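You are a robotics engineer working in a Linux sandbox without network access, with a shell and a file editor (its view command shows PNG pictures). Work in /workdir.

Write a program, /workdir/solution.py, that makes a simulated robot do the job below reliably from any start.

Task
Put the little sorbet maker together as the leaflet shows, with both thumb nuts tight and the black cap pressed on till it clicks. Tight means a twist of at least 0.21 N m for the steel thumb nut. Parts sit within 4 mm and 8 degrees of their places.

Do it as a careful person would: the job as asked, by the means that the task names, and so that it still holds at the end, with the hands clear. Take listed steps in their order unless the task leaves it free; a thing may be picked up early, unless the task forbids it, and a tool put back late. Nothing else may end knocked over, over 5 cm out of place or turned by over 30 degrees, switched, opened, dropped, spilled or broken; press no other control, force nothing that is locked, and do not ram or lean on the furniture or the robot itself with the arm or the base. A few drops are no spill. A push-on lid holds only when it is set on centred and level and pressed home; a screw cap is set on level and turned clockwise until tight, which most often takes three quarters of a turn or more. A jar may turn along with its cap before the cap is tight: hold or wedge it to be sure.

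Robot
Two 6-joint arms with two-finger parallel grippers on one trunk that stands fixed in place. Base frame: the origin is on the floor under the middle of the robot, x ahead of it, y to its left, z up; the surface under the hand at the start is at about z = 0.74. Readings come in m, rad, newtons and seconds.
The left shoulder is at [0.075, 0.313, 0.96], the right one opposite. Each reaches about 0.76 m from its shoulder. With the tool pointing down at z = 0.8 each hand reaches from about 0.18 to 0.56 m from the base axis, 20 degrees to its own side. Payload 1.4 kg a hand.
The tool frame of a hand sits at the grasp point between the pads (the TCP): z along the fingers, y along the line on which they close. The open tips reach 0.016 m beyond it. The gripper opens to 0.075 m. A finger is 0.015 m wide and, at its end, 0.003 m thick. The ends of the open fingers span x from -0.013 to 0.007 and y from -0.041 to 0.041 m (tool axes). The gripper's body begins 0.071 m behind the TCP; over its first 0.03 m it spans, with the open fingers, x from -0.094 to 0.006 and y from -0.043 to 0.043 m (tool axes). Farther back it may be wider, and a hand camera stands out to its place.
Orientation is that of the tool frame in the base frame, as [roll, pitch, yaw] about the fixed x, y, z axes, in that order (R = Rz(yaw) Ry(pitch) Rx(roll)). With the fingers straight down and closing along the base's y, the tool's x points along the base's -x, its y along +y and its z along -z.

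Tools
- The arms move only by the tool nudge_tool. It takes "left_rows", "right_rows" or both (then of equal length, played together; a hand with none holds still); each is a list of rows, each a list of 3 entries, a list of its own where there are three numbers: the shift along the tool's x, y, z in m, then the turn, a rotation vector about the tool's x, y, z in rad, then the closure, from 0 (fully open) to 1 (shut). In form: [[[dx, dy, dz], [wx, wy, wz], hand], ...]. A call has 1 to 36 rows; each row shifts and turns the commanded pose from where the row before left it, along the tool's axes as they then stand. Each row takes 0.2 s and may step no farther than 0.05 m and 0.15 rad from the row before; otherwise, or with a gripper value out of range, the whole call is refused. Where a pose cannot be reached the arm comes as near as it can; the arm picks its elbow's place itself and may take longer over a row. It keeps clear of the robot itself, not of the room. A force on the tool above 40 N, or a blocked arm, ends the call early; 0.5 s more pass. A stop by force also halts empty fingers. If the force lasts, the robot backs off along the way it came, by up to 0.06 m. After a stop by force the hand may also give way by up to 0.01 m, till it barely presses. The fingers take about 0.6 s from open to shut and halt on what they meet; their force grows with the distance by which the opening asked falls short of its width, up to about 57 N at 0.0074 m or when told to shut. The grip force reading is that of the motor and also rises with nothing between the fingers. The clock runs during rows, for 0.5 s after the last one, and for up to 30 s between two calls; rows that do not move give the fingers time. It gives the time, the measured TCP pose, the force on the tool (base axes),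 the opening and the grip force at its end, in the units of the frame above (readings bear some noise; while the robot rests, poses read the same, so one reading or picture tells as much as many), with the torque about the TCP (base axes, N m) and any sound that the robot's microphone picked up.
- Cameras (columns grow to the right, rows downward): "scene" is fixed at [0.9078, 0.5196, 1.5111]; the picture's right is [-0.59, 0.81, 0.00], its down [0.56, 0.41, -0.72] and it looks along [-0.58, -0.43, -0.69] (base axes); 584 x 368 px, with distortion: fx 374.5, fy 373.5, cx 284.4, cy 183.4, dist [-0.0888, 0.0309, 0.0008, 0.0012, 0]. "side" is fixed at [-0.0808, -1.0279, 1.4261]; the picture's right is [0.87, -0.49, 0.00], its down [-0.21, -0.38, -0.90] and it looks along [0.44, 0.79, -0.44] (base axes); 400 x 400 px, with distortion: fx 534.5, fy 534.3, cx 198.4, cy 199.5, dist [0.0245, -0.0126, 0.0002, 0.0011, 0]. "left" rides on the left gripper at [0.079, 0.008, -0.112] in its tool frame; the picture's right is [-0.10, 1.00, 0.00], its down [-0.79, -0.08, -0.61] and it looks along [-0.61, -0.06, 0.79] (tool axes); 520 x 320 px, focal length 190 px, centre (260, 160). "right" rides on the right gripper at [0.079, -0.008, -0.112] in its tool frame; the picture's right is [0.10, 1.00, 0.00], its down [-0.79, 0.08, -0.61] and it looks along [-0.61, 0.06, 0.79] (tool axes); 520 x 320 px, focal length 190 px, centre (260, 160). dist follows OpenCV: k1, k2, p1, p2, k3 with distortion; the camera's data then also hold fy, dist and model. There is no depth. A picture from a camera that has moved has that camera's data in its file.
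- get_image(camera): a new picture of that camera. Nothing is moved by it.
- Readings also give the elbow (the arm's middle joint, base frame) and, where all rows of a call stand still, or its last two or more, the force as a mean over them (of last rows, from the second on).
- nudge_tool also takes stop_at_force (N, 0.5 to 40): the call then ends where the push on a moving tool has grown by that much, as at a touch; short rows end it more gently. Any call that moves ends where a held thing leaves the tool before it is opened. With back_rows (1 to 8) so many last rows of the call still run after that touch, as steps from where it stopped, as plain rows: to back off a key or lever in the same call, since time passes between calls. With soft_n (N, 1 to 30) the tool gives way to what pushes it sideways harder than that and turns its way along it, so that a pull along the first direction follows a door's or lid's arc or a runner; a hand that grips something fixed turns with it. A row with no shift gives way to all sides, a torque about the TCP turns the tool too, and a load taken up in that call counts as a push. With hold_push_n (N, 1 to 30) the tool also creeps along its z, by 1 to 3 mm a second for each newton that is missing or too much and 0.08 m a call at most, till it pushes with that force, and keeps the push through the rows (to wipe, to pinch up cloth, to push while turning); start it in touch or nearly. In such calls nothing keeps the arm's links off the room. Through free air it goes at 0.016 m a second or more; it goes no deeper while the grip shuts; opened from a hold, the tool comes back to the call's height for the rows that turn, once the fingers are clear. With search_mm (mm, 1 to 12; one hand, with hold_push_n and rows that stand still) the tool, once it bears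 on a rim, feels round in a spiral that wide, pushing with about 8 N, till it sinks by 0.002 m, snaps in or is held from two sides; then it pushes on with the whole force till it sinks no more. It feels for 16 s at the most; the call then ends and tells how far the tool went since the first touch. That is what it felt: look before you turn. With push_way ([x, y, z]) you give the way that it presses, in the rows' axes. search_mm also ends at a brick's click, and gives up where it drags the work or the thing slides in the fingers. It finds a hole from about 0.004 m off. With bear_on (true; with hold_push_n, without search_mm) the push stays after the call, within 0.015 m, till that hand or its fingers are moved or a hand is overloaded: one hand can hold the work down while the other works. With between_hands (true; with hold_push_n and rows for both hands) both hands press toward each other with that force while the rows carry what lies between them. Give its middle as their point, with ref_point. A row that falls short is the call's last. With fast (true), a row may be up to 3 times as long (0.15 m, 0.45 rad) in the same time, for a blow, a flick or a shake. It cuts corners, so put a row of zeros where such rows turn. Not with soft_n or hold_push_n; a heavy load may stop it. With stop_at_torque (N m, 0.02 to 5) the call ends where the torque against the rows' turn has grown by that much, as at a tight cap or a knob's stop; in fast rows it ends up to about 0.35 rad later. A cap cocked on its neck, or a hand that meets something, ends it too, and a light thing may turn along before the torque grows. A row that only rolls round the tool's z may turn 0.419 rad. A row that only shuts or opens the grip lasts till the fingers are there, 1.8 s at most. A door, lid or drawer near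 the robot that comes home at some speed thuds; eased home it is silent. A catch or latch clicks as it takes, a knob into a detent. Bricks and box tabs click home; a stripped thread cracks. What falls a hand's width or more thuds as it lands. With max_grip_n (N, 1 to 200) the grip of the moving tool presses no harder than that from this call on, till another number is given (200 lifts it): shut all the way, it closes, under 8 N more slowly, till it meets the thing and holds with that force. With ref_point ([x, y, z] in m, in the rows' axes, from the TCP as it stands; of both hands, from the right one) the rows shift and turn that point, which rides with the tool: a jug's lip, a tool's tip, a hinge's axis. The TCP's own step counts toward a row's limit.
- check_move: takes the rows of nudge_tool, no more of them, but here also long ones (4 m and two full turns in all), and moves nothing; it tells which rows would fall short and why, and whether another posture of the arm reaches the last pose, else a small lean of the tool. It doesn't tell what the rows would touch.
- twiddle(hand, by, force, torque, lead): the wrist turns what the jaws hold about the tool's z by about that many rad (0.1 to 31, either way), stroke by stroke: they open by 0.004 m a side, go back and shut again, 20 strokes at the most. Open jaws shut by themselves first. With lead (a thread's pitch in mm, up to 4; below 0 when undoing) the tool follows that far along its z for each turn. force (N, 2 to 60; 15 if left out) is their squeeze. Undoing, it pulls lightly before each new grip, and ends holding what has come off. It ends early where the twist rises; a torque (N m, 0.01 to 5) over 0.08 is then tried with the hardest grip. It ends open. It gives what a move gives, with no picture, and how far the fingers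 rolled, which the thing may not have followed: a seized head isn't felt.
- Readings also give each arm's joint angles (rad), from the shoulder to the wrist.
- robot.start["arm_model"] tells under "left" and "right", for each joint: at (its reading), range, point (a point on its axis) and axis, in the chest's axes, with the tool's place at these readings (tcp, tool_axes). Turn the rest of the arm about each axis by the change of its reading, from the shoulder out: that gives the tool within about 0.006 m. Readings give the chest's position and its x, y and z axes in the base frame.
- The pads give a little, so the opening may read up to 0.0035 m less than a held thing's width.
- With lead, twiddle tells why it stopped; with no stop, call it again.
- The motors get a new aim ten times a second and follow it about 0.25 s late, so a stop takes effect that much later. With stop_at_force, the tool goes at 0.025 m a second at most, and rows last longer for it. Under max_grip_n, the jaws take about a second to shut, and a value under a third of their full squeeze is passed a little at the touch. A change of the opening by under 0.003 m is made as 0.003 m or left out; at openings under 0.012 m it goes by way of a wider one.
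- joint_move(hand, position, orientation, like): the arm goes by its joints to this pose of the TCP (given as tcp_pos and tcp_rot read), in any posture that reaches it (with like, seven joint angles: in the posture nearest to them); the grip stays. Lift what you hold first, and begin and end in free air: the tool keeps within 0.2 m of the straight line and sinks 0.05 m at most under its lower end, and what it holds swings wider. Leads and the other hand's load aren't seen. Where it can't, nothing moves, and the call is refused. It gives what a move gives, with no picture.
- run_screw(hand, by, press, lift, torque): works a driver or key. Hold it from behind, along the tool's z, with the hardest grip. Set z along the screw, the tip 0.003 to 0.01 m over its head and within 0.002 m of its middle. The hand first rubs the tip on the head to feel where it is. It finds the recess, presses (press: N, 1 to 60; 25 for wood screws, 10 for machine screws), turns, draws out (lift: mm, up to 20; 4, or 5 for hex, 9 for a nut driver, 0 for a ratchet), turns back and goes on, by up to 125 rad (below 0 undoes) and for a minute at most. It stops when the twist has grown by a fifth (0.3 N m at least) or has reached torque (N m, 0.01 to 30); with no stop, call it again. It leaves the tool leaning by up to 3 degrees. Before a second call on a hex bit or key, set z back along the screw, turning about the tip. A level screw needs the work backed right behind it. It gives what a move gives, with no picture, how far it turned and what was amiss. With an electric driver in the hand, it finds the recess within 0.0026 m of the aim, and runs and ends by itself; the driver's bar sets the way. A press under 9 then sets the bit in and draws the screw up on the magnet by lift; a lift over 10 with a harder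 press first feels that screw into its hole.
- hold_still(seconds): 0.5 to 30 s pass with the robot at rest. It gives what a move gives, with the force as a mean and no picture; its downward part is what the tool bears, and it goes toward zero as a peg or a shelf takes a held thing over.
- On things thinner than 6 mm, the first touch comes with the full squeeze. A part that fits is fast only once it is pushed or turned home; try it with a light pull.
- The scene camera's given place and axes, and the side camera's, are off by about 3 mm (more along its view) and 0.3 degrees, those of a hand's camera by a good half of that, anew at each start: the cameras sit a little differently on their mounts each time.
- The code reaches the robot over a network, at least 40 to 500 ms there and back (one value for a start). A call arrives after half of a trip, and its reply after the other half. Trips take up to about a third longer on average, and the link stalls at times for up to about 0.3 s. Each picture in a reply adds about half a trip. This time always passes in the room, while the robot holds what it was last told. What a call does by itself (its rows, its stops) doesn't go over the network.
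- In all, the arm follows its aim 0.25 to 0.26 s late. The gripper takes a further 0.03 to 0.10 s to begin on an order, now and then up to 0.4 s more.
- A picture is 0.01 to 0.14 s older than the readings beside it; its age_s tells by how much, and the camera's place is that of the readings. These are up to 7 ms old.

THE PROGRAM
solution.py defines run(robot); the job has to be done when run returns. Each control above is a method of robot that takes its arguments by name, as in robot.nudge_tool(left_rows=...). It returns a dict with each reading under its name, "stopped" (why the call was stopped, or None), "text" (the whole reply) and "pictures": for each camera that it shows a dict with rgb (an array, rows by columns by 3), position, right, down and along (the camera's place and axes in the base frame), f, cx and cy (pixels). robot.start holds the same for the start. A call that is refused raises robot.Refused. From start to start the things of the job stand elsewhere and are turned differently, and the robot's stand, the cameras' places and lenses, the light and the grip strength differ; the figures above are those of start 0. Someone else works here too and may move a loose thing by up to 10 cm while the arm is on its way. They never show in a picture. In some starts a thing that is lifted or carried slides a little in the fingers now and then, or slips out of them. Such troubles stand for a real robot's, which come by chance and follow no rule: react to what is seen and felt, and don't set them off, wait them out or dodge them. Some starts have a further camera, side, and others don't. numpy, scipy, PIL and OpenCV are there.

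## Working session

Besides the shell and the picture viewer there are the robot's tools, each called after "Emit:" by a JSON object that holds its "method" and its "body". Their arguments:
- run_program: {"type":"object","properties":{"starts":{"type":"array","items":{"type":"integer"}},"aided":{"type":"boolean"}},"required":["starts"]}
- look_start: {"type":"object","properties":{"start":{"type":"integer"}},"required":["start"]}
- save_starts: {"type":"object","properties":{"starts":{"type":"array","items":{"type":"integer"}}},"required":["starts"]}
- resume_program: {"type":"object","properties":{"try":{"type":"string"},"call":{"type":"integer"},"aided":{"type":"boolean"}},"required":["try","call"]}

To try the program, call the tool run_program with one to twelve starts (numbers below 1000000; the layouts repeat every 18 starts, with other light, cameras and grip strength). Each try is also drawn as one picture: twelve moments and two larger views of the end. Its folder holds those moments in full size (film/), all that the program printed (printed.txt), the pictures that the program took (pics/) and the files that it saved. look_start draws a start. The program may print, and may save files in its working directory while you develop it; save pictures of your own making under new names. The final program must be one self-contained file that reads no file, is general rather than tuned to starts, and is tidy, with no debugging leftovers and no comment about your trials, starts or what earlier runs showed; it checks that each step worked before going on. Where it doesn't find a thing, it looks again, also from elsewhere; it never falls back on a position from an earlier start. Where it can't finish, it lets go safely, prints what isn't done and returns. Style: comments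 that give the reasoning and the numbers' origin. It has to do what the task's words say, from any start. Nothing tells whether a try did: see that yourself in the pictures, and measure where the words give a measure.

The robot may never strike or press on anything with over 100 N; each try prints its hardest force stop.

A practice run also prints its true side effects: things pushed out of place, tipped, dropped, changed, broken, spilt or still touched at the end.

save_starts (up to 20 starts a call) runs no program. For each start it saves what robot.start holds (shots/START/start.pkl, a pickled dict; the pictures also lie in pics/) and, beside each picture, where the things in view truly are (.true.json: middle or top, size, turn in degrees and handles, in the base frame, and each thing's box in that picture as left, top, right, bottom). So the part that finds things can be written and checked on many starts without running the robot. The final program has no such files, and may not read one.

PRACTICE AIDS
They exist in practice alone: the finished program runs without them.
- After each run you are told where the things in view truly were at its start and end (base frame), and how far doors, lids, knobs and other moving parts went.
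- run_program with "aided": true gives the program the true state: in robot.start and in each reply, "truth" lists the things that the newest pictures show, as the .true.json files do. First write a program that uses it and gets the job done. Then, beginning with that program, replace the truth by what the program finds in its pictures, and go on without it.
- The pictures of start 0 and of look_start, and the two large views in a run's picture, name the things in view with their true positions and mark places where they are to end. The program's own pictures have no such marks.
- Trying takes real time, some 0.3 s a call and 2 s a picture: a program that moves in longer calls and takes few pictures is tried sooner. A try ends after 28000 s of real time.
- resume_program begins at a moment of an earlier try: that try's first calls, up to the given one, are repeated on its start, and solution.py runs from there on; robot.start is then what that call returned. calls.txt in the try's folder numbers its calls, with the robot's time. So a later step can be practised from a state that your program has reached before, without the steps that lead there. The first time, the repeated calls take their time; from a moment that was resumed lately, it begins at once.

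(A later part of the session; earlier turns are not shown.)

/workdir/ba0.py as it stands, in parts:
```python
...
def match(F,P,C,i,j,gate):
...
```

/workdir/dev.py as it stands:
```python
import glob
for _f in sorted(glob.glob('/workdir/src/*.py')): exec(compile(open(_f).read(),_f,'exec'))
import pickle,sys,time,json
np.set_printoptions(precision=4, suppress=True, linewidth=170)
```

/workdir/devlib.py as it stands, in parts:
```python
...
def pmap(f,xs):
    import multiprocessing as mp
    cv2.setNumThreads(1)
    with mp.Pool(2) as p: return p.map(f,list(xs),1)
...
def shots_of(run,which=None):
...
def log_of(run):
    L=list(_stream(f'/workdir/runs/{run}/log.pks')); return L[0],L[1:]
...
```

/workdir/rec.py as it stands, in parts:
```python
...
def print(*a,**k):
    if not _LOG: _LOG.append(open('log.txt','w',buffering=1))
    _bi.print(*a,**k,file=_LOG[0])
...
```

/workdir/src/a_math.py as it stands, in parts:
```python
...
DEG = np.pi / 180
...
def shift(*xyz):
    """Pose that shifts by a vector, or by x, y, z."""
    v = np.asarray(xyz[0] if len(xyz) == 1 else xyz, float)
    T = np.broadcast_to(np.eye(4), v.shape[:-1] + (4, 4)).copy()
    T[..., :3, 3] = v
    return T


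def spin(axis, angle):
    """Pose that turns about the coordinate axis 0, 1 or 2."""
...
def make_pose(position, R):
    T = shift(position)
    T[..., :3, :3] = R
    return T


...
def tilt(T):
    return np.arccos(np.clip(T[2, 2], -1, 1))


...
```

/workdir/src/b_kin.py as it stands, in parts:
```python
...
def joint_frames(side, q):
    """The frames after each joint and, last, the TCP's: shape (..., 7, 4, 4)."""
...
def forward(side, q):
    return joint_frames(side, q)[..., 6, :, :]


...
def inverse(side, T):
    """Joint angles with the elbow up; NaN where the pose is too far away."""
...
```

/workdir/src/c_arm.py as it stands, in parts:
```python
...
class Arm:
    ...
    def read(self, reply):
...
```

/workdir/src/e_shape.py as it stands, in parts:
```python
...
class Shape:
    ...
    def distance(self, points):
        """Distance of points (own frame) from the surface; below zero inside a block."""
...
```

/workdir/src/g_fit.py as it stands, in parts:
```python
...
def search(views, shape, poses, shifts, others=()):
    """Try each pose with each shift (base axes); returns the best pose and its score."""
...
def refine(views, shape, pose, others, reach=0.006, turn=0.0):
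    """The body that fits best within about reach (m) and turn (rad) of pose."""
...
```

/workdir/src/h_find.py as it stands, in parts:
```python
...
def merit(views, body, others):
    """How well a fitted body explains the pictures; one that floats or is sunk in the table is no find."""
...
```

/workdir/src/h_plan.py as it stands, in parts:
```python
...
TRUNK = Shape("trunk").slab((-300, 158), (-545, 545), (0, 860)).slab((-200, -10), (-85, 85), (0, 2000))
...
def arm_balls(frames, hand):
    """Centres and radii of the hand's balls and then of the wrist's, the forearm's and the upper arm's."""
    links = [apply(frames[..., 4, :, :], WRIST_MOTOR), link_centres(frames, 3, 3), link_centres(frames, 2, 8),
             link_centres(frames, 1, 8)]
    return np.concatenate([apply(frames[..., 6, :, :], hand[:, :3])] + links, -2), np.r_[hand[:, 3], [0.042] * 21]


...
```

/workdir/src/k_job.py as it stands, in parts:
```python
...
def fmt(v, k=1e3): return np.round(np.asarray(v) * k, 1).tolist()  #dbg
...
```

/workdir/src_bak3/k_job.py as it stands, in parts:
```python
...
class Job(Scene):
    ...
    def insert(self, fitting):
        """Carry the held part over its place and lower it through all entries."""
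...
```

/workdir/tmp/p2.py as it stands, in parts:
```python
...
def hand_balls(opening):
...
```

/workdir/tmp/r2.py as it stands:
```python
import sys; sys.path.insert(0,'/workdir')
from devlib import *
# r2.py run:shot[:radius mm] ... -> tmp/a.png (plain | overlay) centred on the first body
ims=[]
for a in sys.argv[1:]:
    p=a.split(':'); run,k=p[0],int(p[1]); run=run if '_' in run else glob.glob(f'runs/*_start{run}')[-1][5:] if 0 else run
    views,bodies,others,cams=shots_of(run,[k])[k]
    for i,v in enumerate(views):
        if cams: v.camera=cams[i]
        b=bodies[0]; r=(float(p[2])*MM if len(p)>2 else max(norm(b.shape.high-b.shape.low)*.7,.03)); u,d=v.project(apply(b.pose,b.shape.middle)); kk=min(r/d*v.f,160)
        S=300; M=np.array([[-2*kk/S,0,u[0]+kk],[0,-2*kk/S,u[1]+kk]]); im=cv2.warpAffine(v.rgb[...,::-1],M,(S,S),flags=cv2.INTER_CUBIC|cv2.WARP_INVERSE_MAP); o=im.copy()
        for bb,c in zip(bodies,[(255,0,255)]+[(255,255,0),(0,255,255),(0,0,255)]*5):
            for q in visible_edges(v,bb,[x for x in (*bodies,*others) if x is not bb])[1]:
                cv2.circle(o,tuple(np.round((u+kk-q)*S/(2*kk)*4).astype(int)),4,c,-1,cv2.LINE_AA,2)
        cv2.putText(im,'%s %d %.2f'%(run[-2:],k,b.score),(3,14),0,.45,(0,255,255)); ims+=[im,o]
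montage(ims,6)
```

```bash
cd /workdir; cat > tmp/v4.py <<'E'
import sys; sys.path.insert(0,'/workdir')
from devlib import *
st,log=log_of('025_start104')
for call in (200,202):
    r=log[call-1][2]; a=Arm(types.SimpleNamespace(start={**r,'text':''}),'left')
    T=forward('left',a.q)
    for dz in (0,-.005,-.01,-.02):
        q=inverse('left',shift(0,0,dz)@T); fr=joint_frames('left',q); hb=hand_balls(.045); c,rad=arm_balls(fr,hb)
        d=TRUNK.distance(c)-rad; k=np.argmin(d[:-8]); print(call,dz,d[k]+.008,k,len(hb),c[k],rad[k],hb[k] if k<len(hb) else '')
E
python3 tmp/v4.py; cat tmp/p2.py | head -60; sed -n 1,73p src/b_kin.py
```

```text
200 0 0.017903603996318865 192 212 [0.1906 0.0218 0.8929] 0.023 [-0.078 -0.028 -0.087  0.023]
200 -0.005 0.017605875730811862 184 212 [0.1618 0.0207 0.8737] 0.004128000000000001 [-0.0936 -0.0495 -0.0688  0.0041]
200 -0.01 0.012605875730811858 184 212 [0.1618 0.0207 0.8687] 0.004128000000000001 [-0.0936 -0.0495 -0.0688  0.0041]
200 -0.02 0.007637318270380985 184 212 [0.1618 0.0207 0.8587] 0.004128000000000001 [-0.0936 -0.0495 -0.0688  0.0041]
202 0 0.018036296778908043 192 212 [0.191  0.0224 0.8913] 0.023 [-0.078 -0.028 -0.087  0.023]
202 -0.005 0.01592096447452486 184 212 [0.1622 0.0212 0.872 ] 0.004128000000000001 [-0.0936 -0.0495 -0.0688  0.0041]
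202 -0.01 0.010920964474524744 184 212 [0.1622 0.0212 0.867 ] 0.004128000000000001 [-0.0936 -0.0495 -0.0688  0.0041]
202 -0.02 0.008115792184201928 184 212 [0.1622 0.0212 0.857 ] 0.004128000000000001 [-0.0936 -0.0495 -0.0688  0.0041]
import sys; sys.path.insert(0,'/workdir')
from devlib import *
import re
def hand_balls(opening):
    balls=[]
    for z in np.r_[16,11,6,0,-7:-70:-10.3]*MM:
        x0,x1,thick=(np.interp(-z,-FINGER[:,0],FINGER[:,k]) for k in (1,2,3))
        for x in np.linspace(x0,x1,2+int((x1-x0)/0.016)):
            balls+=[[x,s*(opening/2+y),z,0] for y in (0,thick) for s in (1,-1)]
    balls+=[[x,y,-0.087,0.02] for x in np.linspace(-0.078,-0.006,4) for y in (-0.028,0,0.028)]
    balls+=[[-0.044,0,z,0.036] for z in (-0.115,-0.14,-0.166)]
    balls+=[[x,0,-0.125,0.012] for x in (0,0.02,0.04,0.06)]+[[0.084,0,-0.12,0.024]]
    return np.array(balls)
HB=hand_balls(.075)
def balls(h,q):
    F=joint_frames(h,q); O=F[...,:3,3]
    P=[apply(F[...,6,:,:],HB[:,:3])]; R=[HB[:,3]]
    for a,b,n,r in((3,4,3,.04),(2,3,7,.04),(1,2,7,.04)):
        t=np.linspace(0,1,n)[:,None]; P.append(O[...,a,None,:]*(1-t)+O[...,b,None,:]*t); R.append(np.full(n,r))
    return np.concatenate(P,-2),np.concatenate(R)
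log=pickle.load(open('runs/010_start1/log.pkl','rb'))
good=[];bad=[];oa=[];og=[]
for k,(h,path,qo,t) in enumerate(log):
    i=int(re.findall(r'row (\d+):',t)[0])-1 if 'short' in t else 36
    P,R=balls(h,path); P=P*[1,1 if h=='left' else -1,1]
    if 'body' in t: bad.append((P[i],path[i]))
    if i>0: good.append((P[i-1],path[i-1]))
    if k>=450:
        Q,_=balls('left',qo); P,R=balls(h,path); d=lambda p:(norm(p[:,None]-Q)-R-R[:,None]).min()
        if 'other' in t: oa.append(d(P[i]))
        if i>0: og.append(d(P[i-1]))
print('other arm bad',np.sort(np.round(np.array(oa)*1e3)),'good',np.sort(np.round(np.array(og)*1e3))[:12])
G=np.array([g[0] for g in good])[:,:-7];B=np.array([g[0] for g in bad])[:,:-7]; qb=np.array([g[1] for g in bad]); R2=R[:-7]
def clear(P,p):
    xp,zp,yp,px,pr,br,bz=p
    box=norm(np.maximum(np.stack([P[...,0]-xp,P[...,2]-zp,np.abs(P[...,1])-yp],-1),0))
    pole=np.hypot(P[...,0]-px,P[...,1])-pr
    base=norm(np.maximum(np.stack([np.hypot(P[...,0]-.06,np.abs(P[...,1])-.3)-br,P[...,2]-bz],-1),0))
    return (np.minimum(np.minimum(box,pole),base)-R2).min(-1)
from scipy.optimize import minimize
f=lambda p:np.log1p(np.maximum(clear(B,p)-.01,0)*300).sum()*2+np.log1p(np.maximum(.01-clear(G,p),0)*300).sum()
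r=minimize(f,[.16,.9,.45,0,.05,.06,1.0],method='Nelder-Mead',options=dict(maxfev=900,initial_simplex=np.array([.16,.9,.45,0,.05,.06,1.0])+np.r_[np.zeros((1,7)),np.eye(7)*.02])); print(r.x,r.fun)
cb=clear(B,r.x); print('bad',np.sort(np.round(cb*1e3))[::-1][:50]); print('good',np.sort(np.round(clear(G,r.x)*1e3))[:60])
for i in np.argsort(-cb)[:22]: print(round(cb[i]*1e3),np.round(qb[i],2),np.round(B[i,0],2),np.round(B[i,len(HB)-1],2))

# ----------------------------------------------------------------------------
# Kinematics. Lengths and ranges are those of robot.start["arm_model"]. Both
# arms use the same joint signs here: swing, shoulder, elbow, wrist pitch, wrist
# yaw and roll, all zero with the upper arm upright and the tool pointing ahead.
# ----------------------------------------------------------------------------
SHOULDER = {"left": np.array([0.06, 0.3, 0.96]), "right": np.array([0.06, -0.3, 0.96])}
LINKS = np.array([[0, 0, 0], [0.02, 0, 0], [0, 0, 0.264], [0.245, 0, 0.06], [0.074, 0, 0], [0, 0, 0]])
JOINT_AXES = [2, 1, 1, 1, 2, 0]
FLANGE_TO_TCP = shift(0.1663, 0, -0.044) @ spin(1, np.pi / 2)
# The elbow's lower end is where the arm is almost straight, not its stop.
Q_MIN = np.array([-2.0, -1.53, -1.15, -1.535, -1.535, -2.059])
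Q_MAX = np.array([2.0, 2.05, 1.48, 1.535, 1.535, 2.059])
# Rough masses of the links after the shoulder (kg), only to shape the sag.
LINK_MASS = np.array([1.47, 0.98, 0.47, 0.40, 0.70])
GRAVITY = -9.81 * EZ
NO_LOAD = np.zeros(4)       # a load is its centre in the tool frame and its mass


def joint_frames(side, q):
    """The frames after each joint and, last, the TCP's: shape (..., 7, 4, 4)."""
    T, frames = shift(SHOULDER[side]), []
    for j in range(6):
        T = T @ shift(LINKS[j]) @ spin(JOINT_AXES[j], q[..., j])
        frames.append(T)
    return np.stack(frames + [T @ FLANGE_TO_TCP], -3)


def forward(side, q):
    return joint_frames(side, q)[..., 6, :, :]


def jacobian(frames, point):
    """Shift of a point on the hand and turn of the hand for each joint (6x6)."""
    axes = frames[range(6), :3, JOINT_AXES]
    return np.vstack([np.cross(axes, point - frames[:6, :3, 3]).T, axes.T])


def inverse(side, T):
    """Joint angles with the elbow up; NaN where the pose is too far away."""
    F = T @ inv(FLANGE_TO_TCP)
    wrist = F[..., :3, 3] - SHOULDER[side]
    swing = np.arctan2(wrist[..., 1], wrist[..., 0])
    R = spin(2, -swing) @ F
    pitch = wrap(np.arctan2(-R[..., 2, 0], R[..., 0, 0]) - 1.2) + 1.2
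    yaw = np.arcsin(np.clip(R[..., 1, 0], -1, 1))
    roll = np.arctan2(-R[..., 1, 2], R[..., 1, 1])
    x = np.hypot(wrist[..., 0], wrist[..., 1]) - LINKS[1, 0] - LINKS[4, 0] * np.cos(pitch)
    z = wrist[..., 2] + LINKS[4, 0] * np.sin(pitch)
    upper, fore = LINKS[2, 2], norm(LINKS[3])
    with np.errstate(invalid="ignore"):
        bend = np.arccos((x * x + z * z - upper ** 2 - fore ** 2) / (2 * upper * fore))
    shoulder = np.arctan2(x, z) - np.arctan2(fore * np.sin(bend), upper + fore * np.cos(bend))
    elbow = bend - np.arctan2(LINKS[3, 0], LINKS[3, 2])
    return np.stack([swing, shoulder, elbow, pitch - shoulder - elbow, yaw, roll], -1)


def joint_room(q):
    """Distance to the nearest joint limit (rad); below zero out of reach."""
    return np.nan_to_num(np.minimum(q - Q_MIN, Q_MAX - q), nan=-1).min(-1)


def gravity_torque(frames):
    """Torque of the links' weight on each joint."""
    origins = frames[..., :3, 3]
    hand = apply(frames[..., 6, :, :], np.array([[-0.04, 0, -0.09]]))
    centres = np.concatenate([(origins[..., 1:5, :] + origins[..., 2:6, :]) / 2, hand], -2)
    torques = []
    for j, first in enumerate([0, 0, 1, 2, 3, 4]):
        moment = LINK_MASS[first:] @ (centres[..., first:, :] - origins[..., j, None, :])
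        torques.append((frames[..., j, :3, JOINT_AXES[j]] * np.cross(moment, GRAVITY)).sum(-1))
    return np.stack(torques, -1)
```

```bash
cd /workdir; cat > tmp/v5.py <<'E'
import sys; sys.path.insert(0,'/workdir')
from devlib import *
def one(run):
    try: st,log=log_of(run)
    except Exception as e: return run,[]
    out=[]
    for i,(n,k,r) in enumerate(log,1):
        if n!='nudge_tool': continue
        side='left' if 'left_rows' in k else 'right'
        T=make_pose(r[side+'_tcp_pos'],Rotation.from_euler('xyz',r[side+'_tcp_rot']).as_matrix()); q=inverse(side,T)
        hb=hand_balls(r[side+'_opening']); c,rad=arm_balls(joint_frames(side,q),hb); d=(TRUNK.distance(c)-rad)[:-8]; j=np.argmin(d)
        if d[j]<.02: out.append((round(d[j]*1e3+8,1),i,side,fmt(c[j]),fmt(hb[j]) if j<len(hb) else 'arm'))
    return run,sorted(out)[:2]
runs=[os.path.basename(p) for p in sorted(glob.glob('runs/02[2-5]_*'))]
for run,out in pmap(one,runs):
    for o in out: print(run,*o)
E
python3 tmp/v5.py | head -40
```

```text
022_start37 27.1 17 left [161.1, 236.6, 1035.8] [84.0, 0.0, -120.0, 26.0]
022_start41 27.5 42 right [161.5, -237.4, 1036.9] [84.0, 0.0, -120.0, 26.0]
022_start41 27.9 17 left [161.9, 237.7, 1037.3] [84.0, 0.0, -120.0, 26.0]
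022_start42 26.9 42 right [160.9, -236.8, 1036.7] [84.0, 0.0, -120.0, 26.0]
022_start42 27.7 17 left [161.7, 237.5, 1037.3] [84.0, 0.0, -120.0, 26.0]
022_start43 25.6 242 left [201.6, 467.7, 901.4] [84.0, 0.0, -120.0, 26.0]
022_start43 26.3 581 right [138.1, -211.7, 1011.0] [60.0, 0.0, -125.0, 14.0]
022_start45 27.4 17 left [161.4, 237.1, 1037.1] [84.0, 0.0, -120.0, 26.0]
022_start46 25.3 194 right [201.3, -88.4, 899.0] [84.0, 0.0, -120.0, 26.0]
022_start46 26.3 193 right [202.3, -88.5, 900.0] [84.0, 0.0, -120.0, 26.0]
022_start48 26.7 42 right [160.7, -237.3, 1037.6] [84.0, 0.0, -120.0, 26.0]
022_start50 23.0 585 left [199.0, 240.3, 889.3] [84.0, 0.0, -120.0, 26.0]
022_start50 23.2 584 left [199.2, 240.1, 889.7] [84.0, 0.0, -120.0, 26.0]
023_start54 21.4 282 left [175.5, 427.2, 860.1] [-93.6, 49.3, -68.8, 4.1]
023_start54 23.1 373 right [132.1, -366.6, 1018.2] [8.9, 22.2, -17.3, 1.0]
023_start56 22.3 419 left [125.9, 355.6, 1048.3] [84.0, 0.0, -120.0, 26.0]
023_start56 26.7 138 left [218.7, -190.0, 885.7] arm
023_start57 0.4 427 left [192.4, -171.8, 887.1] arm
023_start57 0.4 429 left [192.4, -171.3, 885.1] arm
023_start58 27.8 42 right [161.8, -236.4, 1037.4] [84.0, 0.0, -120.0, 26.0]
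023_start62 23.8 119 left [215.8, -195.1, 896.6] arm
023_start62 23.9 120 left [215.9, -195.3, 895.5] arm
023_start65 27.2 17 left [161.2, 238.6, 1037.0] [84.0, 0.0, -120.0, 26.0]
023_start65 27.7 42 right [161.7, -238.1, 1037.2] [84.0, 0.0, -120.0, 26.0]
023_start67 26.2 280 left [173.6, -183.8, 1000.3] arm
023_start67 27.3 42 right [161.3, -237.6, 1037.8] [84.0, 0.0, -120.0, 26.0]
023_start69 27.3 42 right [161.3, -236.9, 1036.8] [84.0, 0.0, -120.0, 26.0]
023_start69 27.8 17 left [161.8, 236.3, 1036.9] [84.0, 0.0, -120.0, 26.0]
024_start72 27.1 17 left [161.1, 237.8, 1035.8] [84.0, 0.0, -120.0, 26.0]
024_start79 27.4 17 left [161.4, 237.0, 1036.6] [84.0, 0.0, -120.0, 26.0]
024_start79 27.6 42 right [161.6, -236.5, 1036.9] [84.0, 0.0, -120.0, 26.0]
024_start81 13.5 137 right [189.5, -290.1, 884.8] [84.0, 0.0, -120.0, 26.0]
024_start81 14.2 138 right [190.2, -290.4, 885.1] [84.0, 0.0, -120.0, 26.0]
024_start85 27.7 17 left [161.7, 236.3, 1035.8] [84.0, 0.0, -120.0, 26.0]
024_start87 22.1 74 left [172.7, 126.7, 878.2] [-93.6, -64.5, -68.8, 4.1]
024_start87 27.0 17 left [161.0, 236.5, 1036.8] [84.0, 0.0, -120.0, 26.0]
024_start88 10.3 390 right [186.3, 61.6, 883.1] [84.0, 0.0, -120.0, 26.0]
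024_start88 10.9 389 right [186.9, 61.2, 884.0] [84.0, 0.0, -120.0, 26.0]
024_start89 26.8 233 right [160.8, -244.4, 1052.8] [84.0, 0.0, -120.0, 26.0]
024_start89 27.4 42 right [161.4, -237.1, 1036.2] [84.0, 0.0, -120.0, 26.0]
```

```bash
cd /workdir; sed -n 690,730p runs/025_start91/log.txt | grep -v ">>" | cut -c1-200; for r in runs/02[2-5]_*; do echo -n "$(basename $r) L$(( ${r##*start} % 18 )): "; grep -e "^  press" -e "heard: snap" -e "^cap .* width 0.0" -e "  touch" $r/log.txt | awk '/^cap/{printf "[%s pitch %s ", $2,$7} /touch/{printf "bend %.2f] ", $5} /snap/{s=1} /^  press/{last=$0; if(s==1){printf "SNAP%s | ", $0; s=2}} END{if(s!=2)printf "last %s", last; print ""}' | cut -c1-230; done
```

```text
cap right 5.5 width 0.0 pitch 28 False sweep 0 t 1674.9
      T 640 dasher [0.486, -0.027, 0.856] -4.0 0 [0.758, 0.954]
      T 640 crank [0.484, -0.061, 0.954] -93.0 4 [0.918, 0.99]
      T 640 cap [0.486, -0.026, 0.954] -25.0 0 [0.944, 0.964]
  sighted pail [-0.0, -0.3, 0.0, -1.9, 4.0, 1.9] 0.65 287
  sighted pail [-0.5, 0.4, 0.1, 0.0, -0.1, -1.0] 0.7 117
[125]  sighted cap [2.5, -0.2, 0.0, 0.0, 0.0, 0.0] 0.69 55
   arrive [0.5, 0.1, -3.2, -3.7, 6.5, 1.2] [-0.5, 10.6, -7.4, 4.7, 0.9, -1.6] [1.1, -0.9, -2.0, -0.9, -1.5, 0.3]
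   arrive [-0.6, 1.2, -2.5, -3.0, 3.3, -0.2] [3.1, 1.9, 6.1, -4.3, -2.2, 2.7] [1.1, -2.0, -1.2, -1.4, -1.6, 0.5]
   arrive [0.4, 1.0, -1.5, -5.2, -1.6, -1.9] [3.4, 5.0, -3.4, -0.9, -6.9, 2.7] [0.8, -2.1, -1.8, -0.9, -1.4, 0.2]
  at pick [-1.4, -0.3, 1.1] [0.6, -0.3, -0.9, -2.1, -4.9, -2.8]
  touch [1.0, -0.5, 0.7] 0.37805020821745366 [ 0.2394323   0.15887411 -0.95782629]
  press 4 [-0.0, 0.8, -0.6, -1.5, -3.2, 0.1] [6.3, 4.0, 7.6]
  press 8 [0.1, 1.0, -1.8, -2.6, -0.8, 0.1] [0.7, -0.1, 7.8]
  press 12 [0.4, 0.4, -2.7, -3.8, -1.2, 0.6] [-5.8, -2.9, 8.3]
  press 16 [0.5, 0.6, -3.6, -7.1, 1.2, 0.0] [-7.5, -4.5, 10.8]
  press 20 [1.2, 0.6, -4.6, -8.1, 1.6, -1.0] [-9.1, -6.1, 13.9]
  press 24 [0.6, 0.8, -6.0, -11.4, 4.0, 1.5] [-5.1, -2.1, 20.4]
      T 659 dasher [0.486, -0.026, 0.856] -4.0 0 [0.758, 0.954]
      T 659 crank [0.484, -0.061, 0.954] -94.0 4 [0.918, 0.991]
      T 659 cap [0.486, -0.027, 0.953] -25.0 0 [0.942, 0.963]
  sighted pail [0.9, -0.1, -0.1, 0.7, 1.0, -0.7] 0.51 95
022_start37 L1: [right pitch 28 bend 0.38] SNAP  press 20 [0.2, 0.3, -5.2, -7.1, 6.1, 2.3] [-3.7, -2.2, 17.3] | 
022_start41 L5: [right pitch 16 bend 0.33] SNAP  press 20 [-1.0, 1.1, -3.4, 1.9, 6.7, 0.4] [0.2, 1.2, 20.2] | 
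022_start42 L6: [right pitch 12 bend 0.30] SNAP  press 28 [-0.6, 2.5, -7.2, -2.5, 10.8, 3.0] [-4.8, -3.2, 22.9] | 
022_start43 L7: last 
022_start45 L9: last 
022_start46 L10: [right pitch 8 bend 0.27] SNAP  press 24 [0.0, 0.3, -4.6, -5.1, 7.9, 0.5] [-0.7, -0.5, 20.6] | 
022_start48 L12: [left pitch 28 bend 0.41] SNAP  press 20 [-0.3, -0.6, -4.9, 9.9, 3.9, -1.0] [-4.0, 2.6, 17.2] | 
022_start50 L14: [left pitch 16 bend 0.32] SNAP  press 32 [0.8, 0.1, -11.3, 17.1, 12.5, -1.1] [-2.4, 2.5, 25.9] | 
023_start54 L0: last 
023_start56 L2: [left pitch 24 bend 0.37] SNAP  press 24 [-1.0, -0.5, -6.2, 2.3, 12.3, -0.1] [-4.3, 2.2, 20.4] | 
023_start57 L3: [right pitch 16 bend 0.30] SNAP  press 24 [0.1, 0.3, -4.9, -4.9, 7.9, -0.3] [-1.6, -1.3, 21.6] | 
023_start58 L4: [left pitch 16 bend 0.31] SNAP  press 24 [0.7, 0.2, -4.7, 7.8, 4.4, 0.1] [-0.5, 0.4, 22.6] | 
023_start62 L8: [left pitch 12 bend 0.29] SNAP  press 24 [0.1, 0.4, -4.1, 7.9, 5.1, 0.7] [-0.2, 0.3, 23.3] | 
023_start65 L11: [left pitch 28 bend 0.34] SNAP  press 20 [-0.5, -2.2, -6.3, -4.6, 9.8, 0.2] [-7.6, 6.1, 12.7] | 
023_start67 L13: last 
023_start69 L15: last 
024_start72 L0: [right pitch 16 bend 0.32] SNAP  press 16 [0.7, -0.6, -4.2, -2.4, 5.8, -0.9] [-3.3, -3.2, 12.6] | 
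024_start79 L7: [left pitch 20 bend 0.30] SNAP  press 20 [1.7, -1.8, -5.9, -2.2, 3.9, -0.5] [-4.8, 2.6, 14.6] | 
024_start81 L9: [right pitch 8 bend 0.27] SNAP  press 32 [-2.3, 2.6, -8.2, -3.9, 19.2, 6.8] [0.1, -0.2, 28.1] | 
024_start85 L13: [right pitch 32 [right pitch 32 bend 0.53] [right pitch 32 bend 0.53] SNAP  press 20 [-1.2, 1.5, -6.2, -8.5, 9.9, 1.9] [-9.7, -6.5, 15.1] | 
024_start87 L15: [left pitch 28 bend 0.41] SNAP  press 32 [0.3, -0.3, -14.0, 20.9, 15.7, -2.1] [-3.9, 2.9, 27.9] | 
024_start88 L16: [right pitch 12 bend 0.29] SNAP  press 20 [-1.0, -0.1, -4.0, -1.8, 12.1, 1.5] [0.6, 0.8, 19.0] | 
024_start89 L17: [left pitch 24 bend 0.38] SNAP  press 20 [1.5, -0.1, -5.5, 8.2, 0.9, -0.2] [-8.2, 5.4, 13.9] | 
025_start104 L14: [left pitch 16 last 
025_start90 L0: [right pitch 16 bend 0.31] SNAP  press 16 [0.4, 0.6, -4.0, -3.2, 8.6, 1.2] [-4.5, -3.9, 11.8] | 
025_start91 L1: [right pitch 28 bend 0.38] [right pitch 28 bend 0.38] SNAP  press 24 [0.6, 0.8, -6.0, -11.4, 4.0, 1.5] [-5.1, -2.1, 20.4] | 
025_start92 L2: last 
025_start93 L3: last 
025_start94 L4: last 
025_start95 L5: [right pitch 16 bend 0.33] SNAP  press 16 [-0.6, 0.3, -2.9, -3.2, 6.2, 1.0] [-3.5, -3.3, 11.9] | 
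025_start96 L6: [right pitch 12 bend 0.30] SNAP  press 28 [0.3, 0.0, -7.9, -6.2, 12.5, -0.1] [-2.3, -1.5, 23.9] | 
```

```bash
cd /workdir; sed -n 604,640p runs/025_start104/log.txt | cut -c1-170; grep -n -e "locate" -e SABOT runs/025_start9[24]/log.txt | cut -c1-170;  grep -n -e "T .* dasher" runs/025_start9[24]/log.txt | cut -c1-170
```

```text
== checkpoint 6crank call 510 t 1263.3 real 2420
cap left 2.9 width 22.0 pitch 18 18 sweep 0 t 1263.3
  sighted cap [-0.9, 0.7, -0.0, -0.0, -0.0, 0.0] 0.58 17
[109]  sighted pail [-2.4, 0.6, 0.5, 1.4, 1.7, -3.4] 0.73 292
[110]  sighted cap [1.0, 0.4, 0.1, -0.0, 0.1, -0.0] 0.66 26
[111]  sighted cap [-0.2, 0.0, 0.1, -0.1, 0.1, -0.0] 0.65 43
[112]   arrive [-1.7, -0.2, -0.8, -3.1, 4.0, 0.7] [0.4, 1.3, 5.4, -3.3, -3.8, 0.8] [1.7, 0.5, -1.1, -2.1, -3.7, -2.8]
  at pick [0.4, 0.1, 0.7] [-0.4, -0.1, -0.7, -3.1, 2.9, 0.7]
  closed [-0.2, 0.2, -1.0, -3.4, -3.8, 0.7] 0.0208 57.2
  lifted [1.4, -0.8, -1.2, 2.3, -4.5, -0.0] 0.0208 [0.9, 0.2, -3.2]
SABOTAGE low
Trouble: sabotage t 1291.4
      T 529 cap [0.286, 0.295, 0.751] -42.0 86 [0.736, 0.766]
  locate cap 0.02 [10.1, 49.9, -24.0, -759.6, 1491.6, 739.2] 93 0.6767453408742733
[113]cap left 4.6 width 22.0 pitch 20 78 sweep 0 t 1329.5
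  sighted cap [-1.2, -1.8, -0.0, 2.8, -1.9, 3.6] 0.45 17
[114]  sighted cap [2.0, 2.2, -0.1, -25.9, 18.4, 8.5] 0.56 35
[115]  sighted cap [-0.0, -0.2, -0.1, -20.0, 14.0, 1.0] 0.51 51
[116]   arrive [-0.2, 0.6, -0.3, 2.7, 1.5, 2.8] [1.3, -0.0, 0.8, -1.4, 2.8, -2.2] [2.4, 0.4, -1.5, -0.9, -2.8, -0.8]
  at pick [3.4, 2.2, 0.5] [3.2, 0.8, 0.1, -3.7, -0.3, 7.6]
  closed [2.8, 3.9, 1.0, -5.5, -2.7, 7.6] 0.0192 57.2
  lifted [2.2, -0.5, 0.6, -9.7, 2.5, 8.6] 0.0192 [0.3, 1.2, -3.6]
      T 551 cap [0.416, 0.016, 1.016] -86.0 154 [1.001, 1.032]
  sighted pail [0.3, 0.9, 0.2, -0.1, -0.3, 10.4] 0.77 79
[117]  observer options 60 [ 0.83 -0.11  0.17  0.98 -0.52  0.98] [-235.6, -79.2, 128.2] 1.9
      T 555 cap [0.421, 0.015, 0.977] -84.0 174 [0.965, 0.988]
  sighted pail [-1.0, 4.1, -0.0, 0.0, -0.3, 13.2] 0.58 57
[118]  reconsider [0.4, -0.1, -1.0, -1.1, -0.3, 0.0] 0.42 [0.7, -0.3, -2.6, 71.3, 41.0, -0.0] 0.53 43
  measured cap [0.4, -0.7, 0.2, -0.1, 0.5, 0.0] 0.51 43 [0.2, 0.3, 230.4, -98.6, -79.5, 2885.2] SWITCHED
  measured pail [1.7, -0.7, -0.7, 0.6, -1.0, -4.4] 0.57 259 ([422.6, 22.7, 738.5], 1.2, [-0.7, 1.5, -1.7, 0.0, -0.6, 2.3]) 
  measured can [1.7, -0.8, -0.7, 0.7, -1.0, -4.4] 0.74 15 [-0.6, -1.1, 15.0, -0.0, -0.1, -791.4] 
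  measured dasher [2.0, -0.8, -0.6, 0.8, -0.6, -4.3] 0.49 40 [-0.7, 1.9, 18.6, 0.3, 0.6, -3130.8] 
  measured lid [0.4, -1.1, -1.0, 0.7, -1.5, -4.4] 0.56 122 [-1.0, -1.2, 143.7, -0.4, -0.2, -522.6] 
  measured bridge [2.2, -1.0, -0.7, 0.5, -1.3, -0.2] 0.75 267 [-0.8, -1.3, 172.1, -0.3, 0.1, 0.5] 
  measured nut [2.0, -0.9, -0.6, 0.5, -1.1, -10.3] 0.68 193 [98.1, 0.1, 184.0, -0.2, -0.2, -2589.4] 
  measured nut [1.1, -0.8, -0.7, 0.7, -1.1, -5.6] 0.64 80 [-98.1, -0.2, 184.1, -0.1, -0.1, -1197.2] 
  measured crank [1.1, -0.8, -0.4, 4.0, 1.7, -1.2] 0.32 417 [-0.5, 2.3, 184.3, -29.0, 15.3, 1589.0] 
runs/025_start92/log.txt:81:SABOTAGE low
runs/025_start92/log.txt:88:  locate dasher 0.02 [-29.2, -33.9, -93.8, -176.9, 1629.5, -1298.0] 90 0.2754949096431895
runs/025_start92/log.txt:89:[21]  locate dasher 0.13 [146.3, -114.0, 62.8, 3029.9, 705.5, -164.5] 179 0.307968548504027
runs/025_start92/log.txt:90:[22]  locate dasher 0.2 [147.5, -115.5, 65.0, 3034.6, 698.5, -165.1] 179 0.32698350934089715
runs/025_start92/log.txt:91:[23]  locate dasher 1.0 [258.9, -30.4, -126.9, -6.9, -143.8, 63.6] 1 0.2998917964945027
runs/025_start92/log.txt:92:[24]  locate dasher 1.0 [234.7, -17.6, -124.1, -169.4, -47.5, -2552.3] 0 0.3044503048094468
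runs/025_start94/log.txt:76:SABOTAGE high
runs/025_start94/log.txt:80:  locate dasher 0.02 [-94.1, -60.4, -20.8, 1959.1, -2451.6, 10.2] 179 0.2198421909919289
runs/025_start94/log.txt:81:[16]  locate dasher 0.13 [20.2, 7.5, 13.0, -7.7, -215.8, 153.5] 13 0.37406688372146996
runs/025_start94/log.txt:82:[17]  locate dasher 0.2 [62.3, -183.2, -17.4, -2329.5, -2076.0, -25.7] 179 0.32133787466067215
runs/025_start94/log.txt:83:[18]  locate dasher 1.0 [61.4, -181.8, -13.0, -2286.2, -2115.6, -10.6] 179 0.32852581059750036
runs/025_start94/log.txt:84:[19]  locate dasher 1.0 [72.1, -185.6, -17.6, -2330.0, -2053.7, -12.4] 179 0.35235533908936995
runs/025_start92/log.txt:4:      T 7 dasher [0.466, -0.273, 0.838] -10.0 0 [0.74, 0.936]
runs/025_start92/log.txt:86:      T 127 dasher [0.446, 0.206, 0.772] 80.0 90 [0.721, 0.823]
runs/025_start94/log.txt:4:      T 6 dasher [0.526, -0.321, 0.838] 83.0 0 [0.74, 0.936]
runs/025_start94/log.txt:79:      T 112 dasher [0.4, -0.259, 0.768] 40.0 90 [0.717, 0.82]
```

```bash
cd /workdir; cat src/e_shape.py
```

```text
# ----------------------------------------------------------------------------
# Shapes: the edges that a picture should show of a thing, and what it hides.
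# ----------------------------------------------------------------------------
class Shape:
    """A thing made of turned and prismatic pieces; sizes are given in mm."""

    def __init__(self, name, spacing=1.5, folds=0):
        self.name, self.spacing = name, spacing * MM
        self.folds = folds      # how often it looks the same in a full turn; 0 if it is round
        self.points, self.tangents, self.hull = np.zeros((3, 0, 3))     # its sharp edges, and all its extremes
        self.walls, self.discs, self.bends, self.blocks, self.pinches, self.spots = [], [], [], [], [], {}

    def add(self, points, tangents):
        self.points = np.vstack([self.points, points])
        self.tangents = np.vstack([self.tangents, np.broadcast_to(tangents, points.shape)])
        return self.cover(points)

    def cover(self, points):
        self.hull = np.vstack([self.hull, points])
        self.low, self.high = self.hull.min(0), self.hull.max(0)
        self.middle, self.size = (self.low + self.high) / 2, norm(self.high - self.low)
        return self

    def shares(self, length):
        n = max(2, round(length / self.spacing))
        return (np.arange(n) + 0.5) / n

    def edge(self, a, b):
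        a, b = np.array(a) * MM, np.array(b) * MM
        return self.add(a + np.outer(self.shares(norm(b - a)), b - a), unit(b - a))

    def outline(self, corners, z):
        for a, b in zip(corners, np.roll(corners, -1, 0)):
            self.edge([*a, z], [*b, z])
        return self

    def ring(self, radius, z, at):
        """Points on a level circle, and their outward directions."""
        angle = 2 * np.pi * self.shares(2 * np.pi * radius * MM)
        out = np.c_[np.cos(angle), np.sin(angle), 0 * angle]
        return (radius * out + [*at, z]) * MM, out

    def circle(self, radius, z, at=(0, 0)):
        points, out = self.ring(radius, z, at)
        return self.add(points, np.cross(EZ, out))

    def turned(self, profile, at=(0, 0), smooth=()):
        """A piece turned about z from (radius, z) points; smooth ones show only where they are its outline."""
        for i, (radius, z) in enumerate(profile):
            points, out = self.ring(radius, z, at)
            self.cover(points)
            if radius > 0 and i not in smooth:
                self.add(points, np.cross(EZ, out))
            elif radius > 0 and 0 < i < len(profile) - 1:
                normals = [dz * out - dr * EZ for dr, dz in np.diff(profile[i - 1:i + 2], axis=0)]
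                self.bends.append((points, np.cross(EZ, out), np.array(normals)))
        for (r0, z0), (r1, z1) in itertools.pairwise(np.array(profile) * MM):
            (self.discs if z0 == z1 else self.walls).append((np.array([*at, 0]) * MM, r0, z0, r1, z1))
        return self

    def prism(self, corners, z0, z1):
        self.outline(corners, z0).outline(corners, z1)
        for corner in corners:
            self.edge([*corner, z0], [*corner, z1])
        return self.block(np.array([[*corner, z] for corner in corners for z in (z0, z1)]) * MM)

    def box(self, x, y, z):
        return self.prism(rectangle(x, y), *z)

    def block(self, corners):
        """A convex piece (m) that hides things but adds no edges."""
        self.blocks.append(np.unique(ConvexHull(corners).equations.round(6), axis=0))
        return self.cover(corners)

    def slab(self, x, y, z):
        return self.block(np.array(list(itertools.product(x, y, z))) * MM)

    def paint(self, tint, spots):
        """Spots inside the thing that show this tint from every side."""
        self.spots[tint] = np.array(spots) * MM
        return self

    def skin(self):
        """Points about a centimetre apart on the edges and round walls."""
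        ring = np.array([[np.cos(a), np.sin(a), 0] for a in np.arange(0, 360, 15) * DEG])
        points = np.vstack([self.points] + [at + (r0 + (r1 - r0) * s) * ring + (z0 + (z1 - z0) * s) * EZ
                                            for at, r0, z0, r1, z1 in self.walls for s in np.linspace(0, 1, 10)])
        return points[np.unique(np.floor(points / 0.012), axis=0, return_index=True)[1]]

    def pinch(self, centre, axes, width, cost=0.0):
        """A place to grip: its middle, the lines on which the fingers may close there, and its width."""
        for axis in np.atleast_2d(axes):
            self.pinches.append((np.array(centre) * MM, axis, width * MM, cost))
        return self

    def edges_from(self, eye):
        """Sharp edges and the outlines of round walls as seen from eye (own frame)."""
        points, tangents = [self.points], [self.tangents]
        for ring, along, normals in self.bends:
            outline = (normals * (eye - ring)).sum(2).prod(0) < 0
            points.append(ring[outline])
            tangents.append(along[outline])
        for at, r0, z0, r1, z1 in self.walls:
            x, y, z = eye - at
            share = (r0 + (r1 - r0) * (z - z0) / (z1 - z0)) / np.hypot(x, y)
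            if z1 > z0 and abs(share) < 1:
                for angle in np.arctan2(y, x) + np.arccos(share) * np.array([-1, 1]):
                    out = np.array([np.cos(angle), np.sin(angle), 0])
                    a, b = at + r0 * out + z0 * EZ, at + r1 * out + z1 * EZ
                    points.append(a + np.outer(self.shares(norm(b - a)), b - a))
                    tangents.append(np.broadcast_to(unit(b - a), points[-1].shape))
        return np.vstack(points), np.vstack(tangents)

    def hides(self, eye, points):
        """Which points lie behind this shape as seen from eye (own frame)."""
        ray = points - eye
        end = 1 - 1.2 * MM / norm(ray)      # a point on the surface does not hide itself
        hidden = np.zeros(len(points), bool)
        with np.errstate(divide="ignore", invalid="ignore"):
            for at, r0, z0, r1, z1 in self.walls:
                e, slope = eye - at, (r1 - r0) / (z1 - z0)
                radius = r0 + slope * (e[2] - z0)
                a = ray[:, 0] ** 2 + ray[:, 1] ** 2 - (slope * ray[:, 2]) ** 2
                b = ray[:, :2] @ e[:2] - radius * slope * ray[:, 2]
                root = np.sqrt(b * b - a * (e[:2] @ e[:2] - radius ** 2))
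                for t in ((-b - root) / a, (-b + root) / a):
                    z = e[2] + t * ray[:, 2]
                    hidden |= (t > 0) & (t < end) & ((z - z0) * (z - z1) < 0)
            for at, r0, z, r1, _ in self.discs:
                t = (z - eye[2]) / ray[:, 2]
                radius = norm((eye - at + t[:, None] * ray)[:, :2])
                hidden |= (t > 0) & (t < end) & ((radius - r0) * (radius - r1) < 0)
            for faces in self.blocks:
                speed = ray @ faces[:, :3].T
                t = -(faces[:, :3] @ eye + faces[:, 3] + 0.1 * MM) / speed
                hidden |= np.where(speed < 0, t, 0).max(1) < np.minimum(np.where(speed >= 0, t, 1).min(1), end)
        return hidden

    def distance(self, points):
        """Distance of points (own frame) from the surface; below zero inside a block."""
        least = np.full(len(points), np.inf)
        for at, r0, z0, r1, z1 in self.walls + self.discs:
            r, z = np.hypot(points[:, 0] - at[0], points[:, 1] - at[1]) - r0, points[:, 2] - z0
            t = np.clip((r * (r1 - r0) + z * (z1 - z0)) / ((r1 - r0) ** 2 + (z1 - z0) ** 2), 0, 1)
            least = np.minimum(least, np.hypot(r - t * (r1 - r0), z - t * (z1 - z0)))
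        for faces in self.blocks:
            least = np.minimum(least, (faces[:, :3] @ points.T + faces[:, 3:]).max(0))
        return least


def rectangle(x, y):
    """Corners from two ranges; a single number is a width about zero."""
    (x0, x1), (y0, y1) = ((-v / 2, v / 2) if np.isscalar(v) else v for v in (x, y))
    return np.array([[x0, y0], [x1, y0], [x1, y1], [x0, y1]])


def hexagon(across_flats):
    angle = np.arange(6) * 60 * DEG
    return across_flats / np.sqrt(3) * np.c_[np.cos(angle), np.sin(angle)]


class Body:
    """A shape at a pose.

    For a fit it also has the pose at which it is expected (in the frame of its base, if it rides
    on one) and the spread (m, rad; base axes) that it may have about that.
    """

    def __init__(self, shape, pose, spread=None, expected=None, base=None):
        self.shape, self.pose, self.spread = shape, pose, spread
        self.expected, self.base = pose if expected is None else expected, base
        self.score = self.seen = 0.0
        self.lost = False       # whether it has to be looked for anew

    @property
    def position(self):
        return self.pose[:3, 3]


def in_sight(view, points, bodies):
    """Which points are in the picture and hidden neither by bodies nor by a hand."""
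    pixels, depth = view.project(points)
    keep = (depth > 0.02) & (sample(view.clear, pixels) > 252)
    eye = view.camera[:3, 3]
    rays = unit(points - eye)
    for body in [*bodies, *view.blockers]:
        # Only rays that pass through the ball round a body need the exact test.
        middle = apply(body.pose, body.shape.middle) - eye
        near = keep & (middle @ middle - np.maximum(rays @ middle, 0) ** 2 < body.shape.size ** 2 / 4)
        if near.any():
            back = inv(body.pose)
            keep[near] = ~body.shape.hides(apply(back, eye), apply(back, points[near]))
    return keep


def visible_edges(view, body, others):
    """Edge points of body in sight: points, pixels, normals in the picture, weights."""
    points, tangents = body.shape.edges_from(apply(inv(body.pose), view.camera[:3, 3]))
    points, tangents = apply(body.pose, points), tangents @ body.pose[:3, :3].T
    keep = in_sight(view, points, [body, *others])
    points, pixels = points[keep], view.project(points[keep])[0]
    along = (view.by_point(points) @ tangents[keep][..., None])[..., 0]
    # Points that crowd in the picture tell no more than one every 3 pixels would.
    weights = np.minimum(norm(along) * body.shape.spacing / 3, 1)
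    return points, pixels, unit(along)[:, ::-1] * [1, -1], weights


def sample(image, pixels):
    """Bilinear look-up; zero outside the picture."""
    flat = pixels.reshape(-1, 2).astype(np.float32)
    grid = np.pad(flat, ((0, -len(flat) % 1024 or 1024), (0, 0))).reshape(-1, 1024, 2)
    values = cv2.remap(image, grid, None, cv2.INTER_LINEAR)
    return values.reshape(-1, *image.shape[2:])[:len(flat)].reshape(pixels.shape[:-1] + image.shape[2:])
```

```bash
cd /workdir; grep -n -e "locate" -e SABOT -e "T .* can" runs/025_start93/log.txt | cut -c1-140 | head; cat > tmp/w1.py <<'E'
import sys; sys.path.insert(0,'/workdir')
from devlib import *
def over(shape,pose): return pose @ shift(shape.middle) @ spin(0, np.pi) @ shift(-shape.middle)
# all 'locate' shots of small parts / can: compare with end-for-end
import re
def one(run):
    txt=open(f'runs/{run}/log.txt').read().split('\n'); out=[]; ks={}
    for i,l in enumerate(txt):
        m=re.search(r'locate (nut|cap|can) (\S+) .*\] (\d+) (\S+)',l)
        if m and float(m[4])>.5:
            k=re.match(r'\[(\d+)\]',txt[i+1])
            T=[x for x in txt[:i] if re.search(r' T \d+ '+m[1],x)][-1]
            if k: ks[int(k[1])]=(m[1],m[3],m[4][:4],T.split(m[1])[1][:34])
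    if not ks: return out
    for k,(views,bodies,others,c) in shots_of(run,list(ks)).items():
        b=bodies[0]; a=refine(views,b.shape,b.pose,others,.008,.15); f=refine(views,b.shape,over(b.shape,b.pose),others,.008,.15)
        out.append('%s %d %s | same %.2f/%.2f t%d  flipped %.2f/%.2f t%d n%d'%(run,k,ks[k],a.score,merit(views,a,others),tilt(a.pose)/DEG,f.score,merit(views,f,others),tilt(f.pose)/DEG,len(views)))
    return out
for o in pmap(one,[os.path.basename(p) for p in sorted(glob.glob('runs/02[3-5]_*'))]): print(*o,sep='\n') if o else 0
E
python3 tmp/w1.py
```

```text
3:      T 6 can [0.296, -0.386, 0.807] -157.0 0 [0.74, 0.875]
31:SABOTAGE low
33:      T 74 can [0.211, -0.441, 0.781] -33.0 91 [0.731, 0.832]
34:  locate can 0.02 [31.1, -167.9, 5.3, 831.1, -1696.8, -1679.8] 90 0.302604872273894
35:[4]  locate can 0.13 [-132.1, -104.4, -7.0, 584.0, 1885.0, 1854.5] 90 0.7082401326951404
45:      T 104 can [0.206, -0.447, 0.781] 161.0 90 [0.732, 0.831]
46:  locate can 0.02 [59.6, 113.4, 0.6, 2571.5, -1383.6, -762.6] 89 0.7682640096391161
58:      T 126 can [0.216, -0.432, 0.781] 137.0 91 [0.722, 0.84]
59:  locate can 0.02 [-60.2, -100.8, -2.4, 2378.7, -1418.9, 1125.2] 90 0.5945458172346145
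69:      T 146 can [0.209, -0.443, 0.781] 161.0 90 [0.732, 0.831]
024_start87 0 ('nut', '59', '0.54', ' [0.627, -0.055, 0.749] 151.0 0 [0') | same 0.55/0.55 t59  flipped 0.48/0.04 t122 n3
024_start87 5 ('nut', '3', '0.68', ' [0.627, -0.055, 0.749] 151.0 0 [0') | same 0.56/0.50 t14  flipped 0.59/0.59 t170 n4
025_start104 49 ('nut', '0', '0.87', ' [0.261, 0.048, 0.749] -13.0 0 [0.') | same 0.88/0.88 t0  flipped 0.54/0.54 t179 n3
025_start104 54 ('nut', '0', '0.74', ' [0.263, 0.046, 0.749] -13.0 0 [0.') | same 0.75/0.75 t0  flipped 0.46/0.46 t179 n3
025_start104 113 ('cap', '93', '0.67', ' [0.286, 0.295, 0.751] -42.0 86 [0') | same 0.70/0.70 t94  flipped 0.74/0.74 t87 n3
025_start104 173 ('cap', '18', '0.57', ' [0.408, 0.02, 0.951] -85.0 176 [0') | same 0.72/0.00 t20  flipped 0.74/0.00 t175 n3
025_start104 175 ('cap', '119', '0.52', ' [0.408, 0.02, 0.951] -85.0 176 [0') | same 0.00/0.00 t110  flipped 0.00/0.00 t52 n4
025_start104 178 ('cap', '8', '0.61', ' [0.408, 0.02, 0.951] -85.0 176 [0') | same 0.65/0.00 t3  flipped 0.60/0.00 t174 n4
025_start90 46 ('nut', '1', '0.76', ' [0.444, 0.323, 0.757] 94.0 0 [0.7') | same 0.77/0.77 t1  flipped 0.44/0.39 t176 n3
025_start90 87 ('cap', '1', '0.65', ' [0.309, 0.197, 0.75] 62.0 0 [0.74') | same 0.65/0.65 t1  flipped 0.60/0.60 t178 n3
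025_start91 69 ('nut', '63', '0.72', ' [0.462, 0.284, 0.76] -83.0 63 [0.') | same 0.73/0.73 t63  flipped 0.45/0.45 t125 n3
025_start93 5 ('can', '90', '0.70', ' [0.211, -0.441, 0.781] -33.0 91 [') | same 0.73/0.73 t89  flipped 0.72/0.72 t89 n4
025_start93 10 ('can', '89', '0.76', ' [0.206, -0.447, 0.781] 161.0 90 [') | same 0.77/0.77 t89  flipped 0.77/0.77 t90 n3
025_start93 15 ('can', '90', '0.59', ' [0.216, -0.432, 0.781] 137.0 91 [') | same 0.64/0.64 t89  flipped 0.75/0.75 t90 n3
025_start93 20 ('can', '90', '0.70', ' [0.209, -0.443, 0.781] 161.0 90 [') | same 0.74/0.74 t90  flipped 0.81/0.81 t89 n3
025_start93 29 ('can', '90', '0.63', ' [0.194, -0.451, 0.781] 134.0 90 [') | same 0.60/0.60 t91  flipped 0.82/0.82 t90 n4
025_start95 89 ('cap', '67', '0.68', ' [0.412, 0.291, 0.759] -82.0 86 [0') | same 0.85/0.85 t85  flipped 0.53/0.53 t123 n3
025_start95 93 ('cap', '89', '0.72', ' [0.433, 0.404, 0.751] 132.0 103 [') | same 0.74/0.74 t88  flipped 0.66/0.66 t77 n3
025_start96 51 ('nut', '0', '0.76', ' [0.373, 0.031, 0.749] 114.0 0 [0.') | same 0.77/0.77 t0  flipped 0.46/0.46 t179 n3
025_start96 55 ('nut', '0', '0.77', ' [0.35, 0.277, 0.749] -63.0 0 [0.7') | same 0.77/0.77 t0  flipped 0.48/0.48 t178 n3
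```

```bash
cd /workdir; for r in runs/0[12][0-9]_*; do [ -f $r/log.txt ] && awk -v r=$(basename $r) '/^(can|dasher|lid|bridge|nut|crank|cap) (left|right)/{p=$1} /SABOT/{s=NR} />>.*left the tool/{ if(NR-s>3) print r, p, substr($0,1,60)} /Trouble.*emptied/{print r,p,$0}' $r/log.txt; done; ls runs | grep -c -e "^01[89]" -e "^02[2-5]"; python3 tmp/r2.py 025_start93:5:90 025_start93:29:90
```

```text
018_start10 nut    >> 1337.2 stopped in row 3 (right hand): the held thing l
019_start19 bridge [43]   >> 356.7 stopped in row 5 (left hand): the held thing
019_start19 nut [63]   >> 534.3 stopped in row 32 (right hand): the held thi
019_start19 nut    >> 986.0 stopped in row 23 (left hand): the held thing le
019_start28 nut    >> 788.5 stopped in row 36 (left hand): the held thing le
019_start28 nut    >> 789.3 stopped (left hand): the held thing left the too
022_start37 nut    >> 800.5 stopped in row 27 (left hand): the held thing le
022_start37 nut    >> 1498.1 stopped in row 19 (right hand): the held thing 
022_start37 nut    >> 1535.5 stopped in row 17 (right hand): the held thing 
022_start43 nut    >> 2190.6 stopped in row 25 (right hand): the held thing 
022_start43 nut    >> 2335.3 stopped in row 16 (right hand): the held thing 
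022_start45 nut    >> 386.0 stopped in row 7 (left hand): the held thing lef
022_start48 nut    >> 1319.1 stopped in row 11 (right hand): the held thing 
022_start50 nut    >> 1449.8 stopped in row 24 (right hand): the held thing 
022_start50 nut    >> 1480.7 stopped in row 24 (right hand): the held thing 
022_start50 nut    >> 1513.6 stopped in row 29 (right hand): the held thing 
022_start50 nut    >> 1548.0 stopped in row 32 (right hand): the held thing 
023_start65 bridge    >> 378.9 stopped in row 5 (left hand): the held thing lef
023_start69 lid    >> 524.2 stopped in row 7 (right hand): the held thing le
025_start91 bridge    >> 438.9 stopped in row 6 (left hand): the held thing lef
025_start91 nut    >> 873.1 stopped in row 7 (left hand): the held thing lef
45
```

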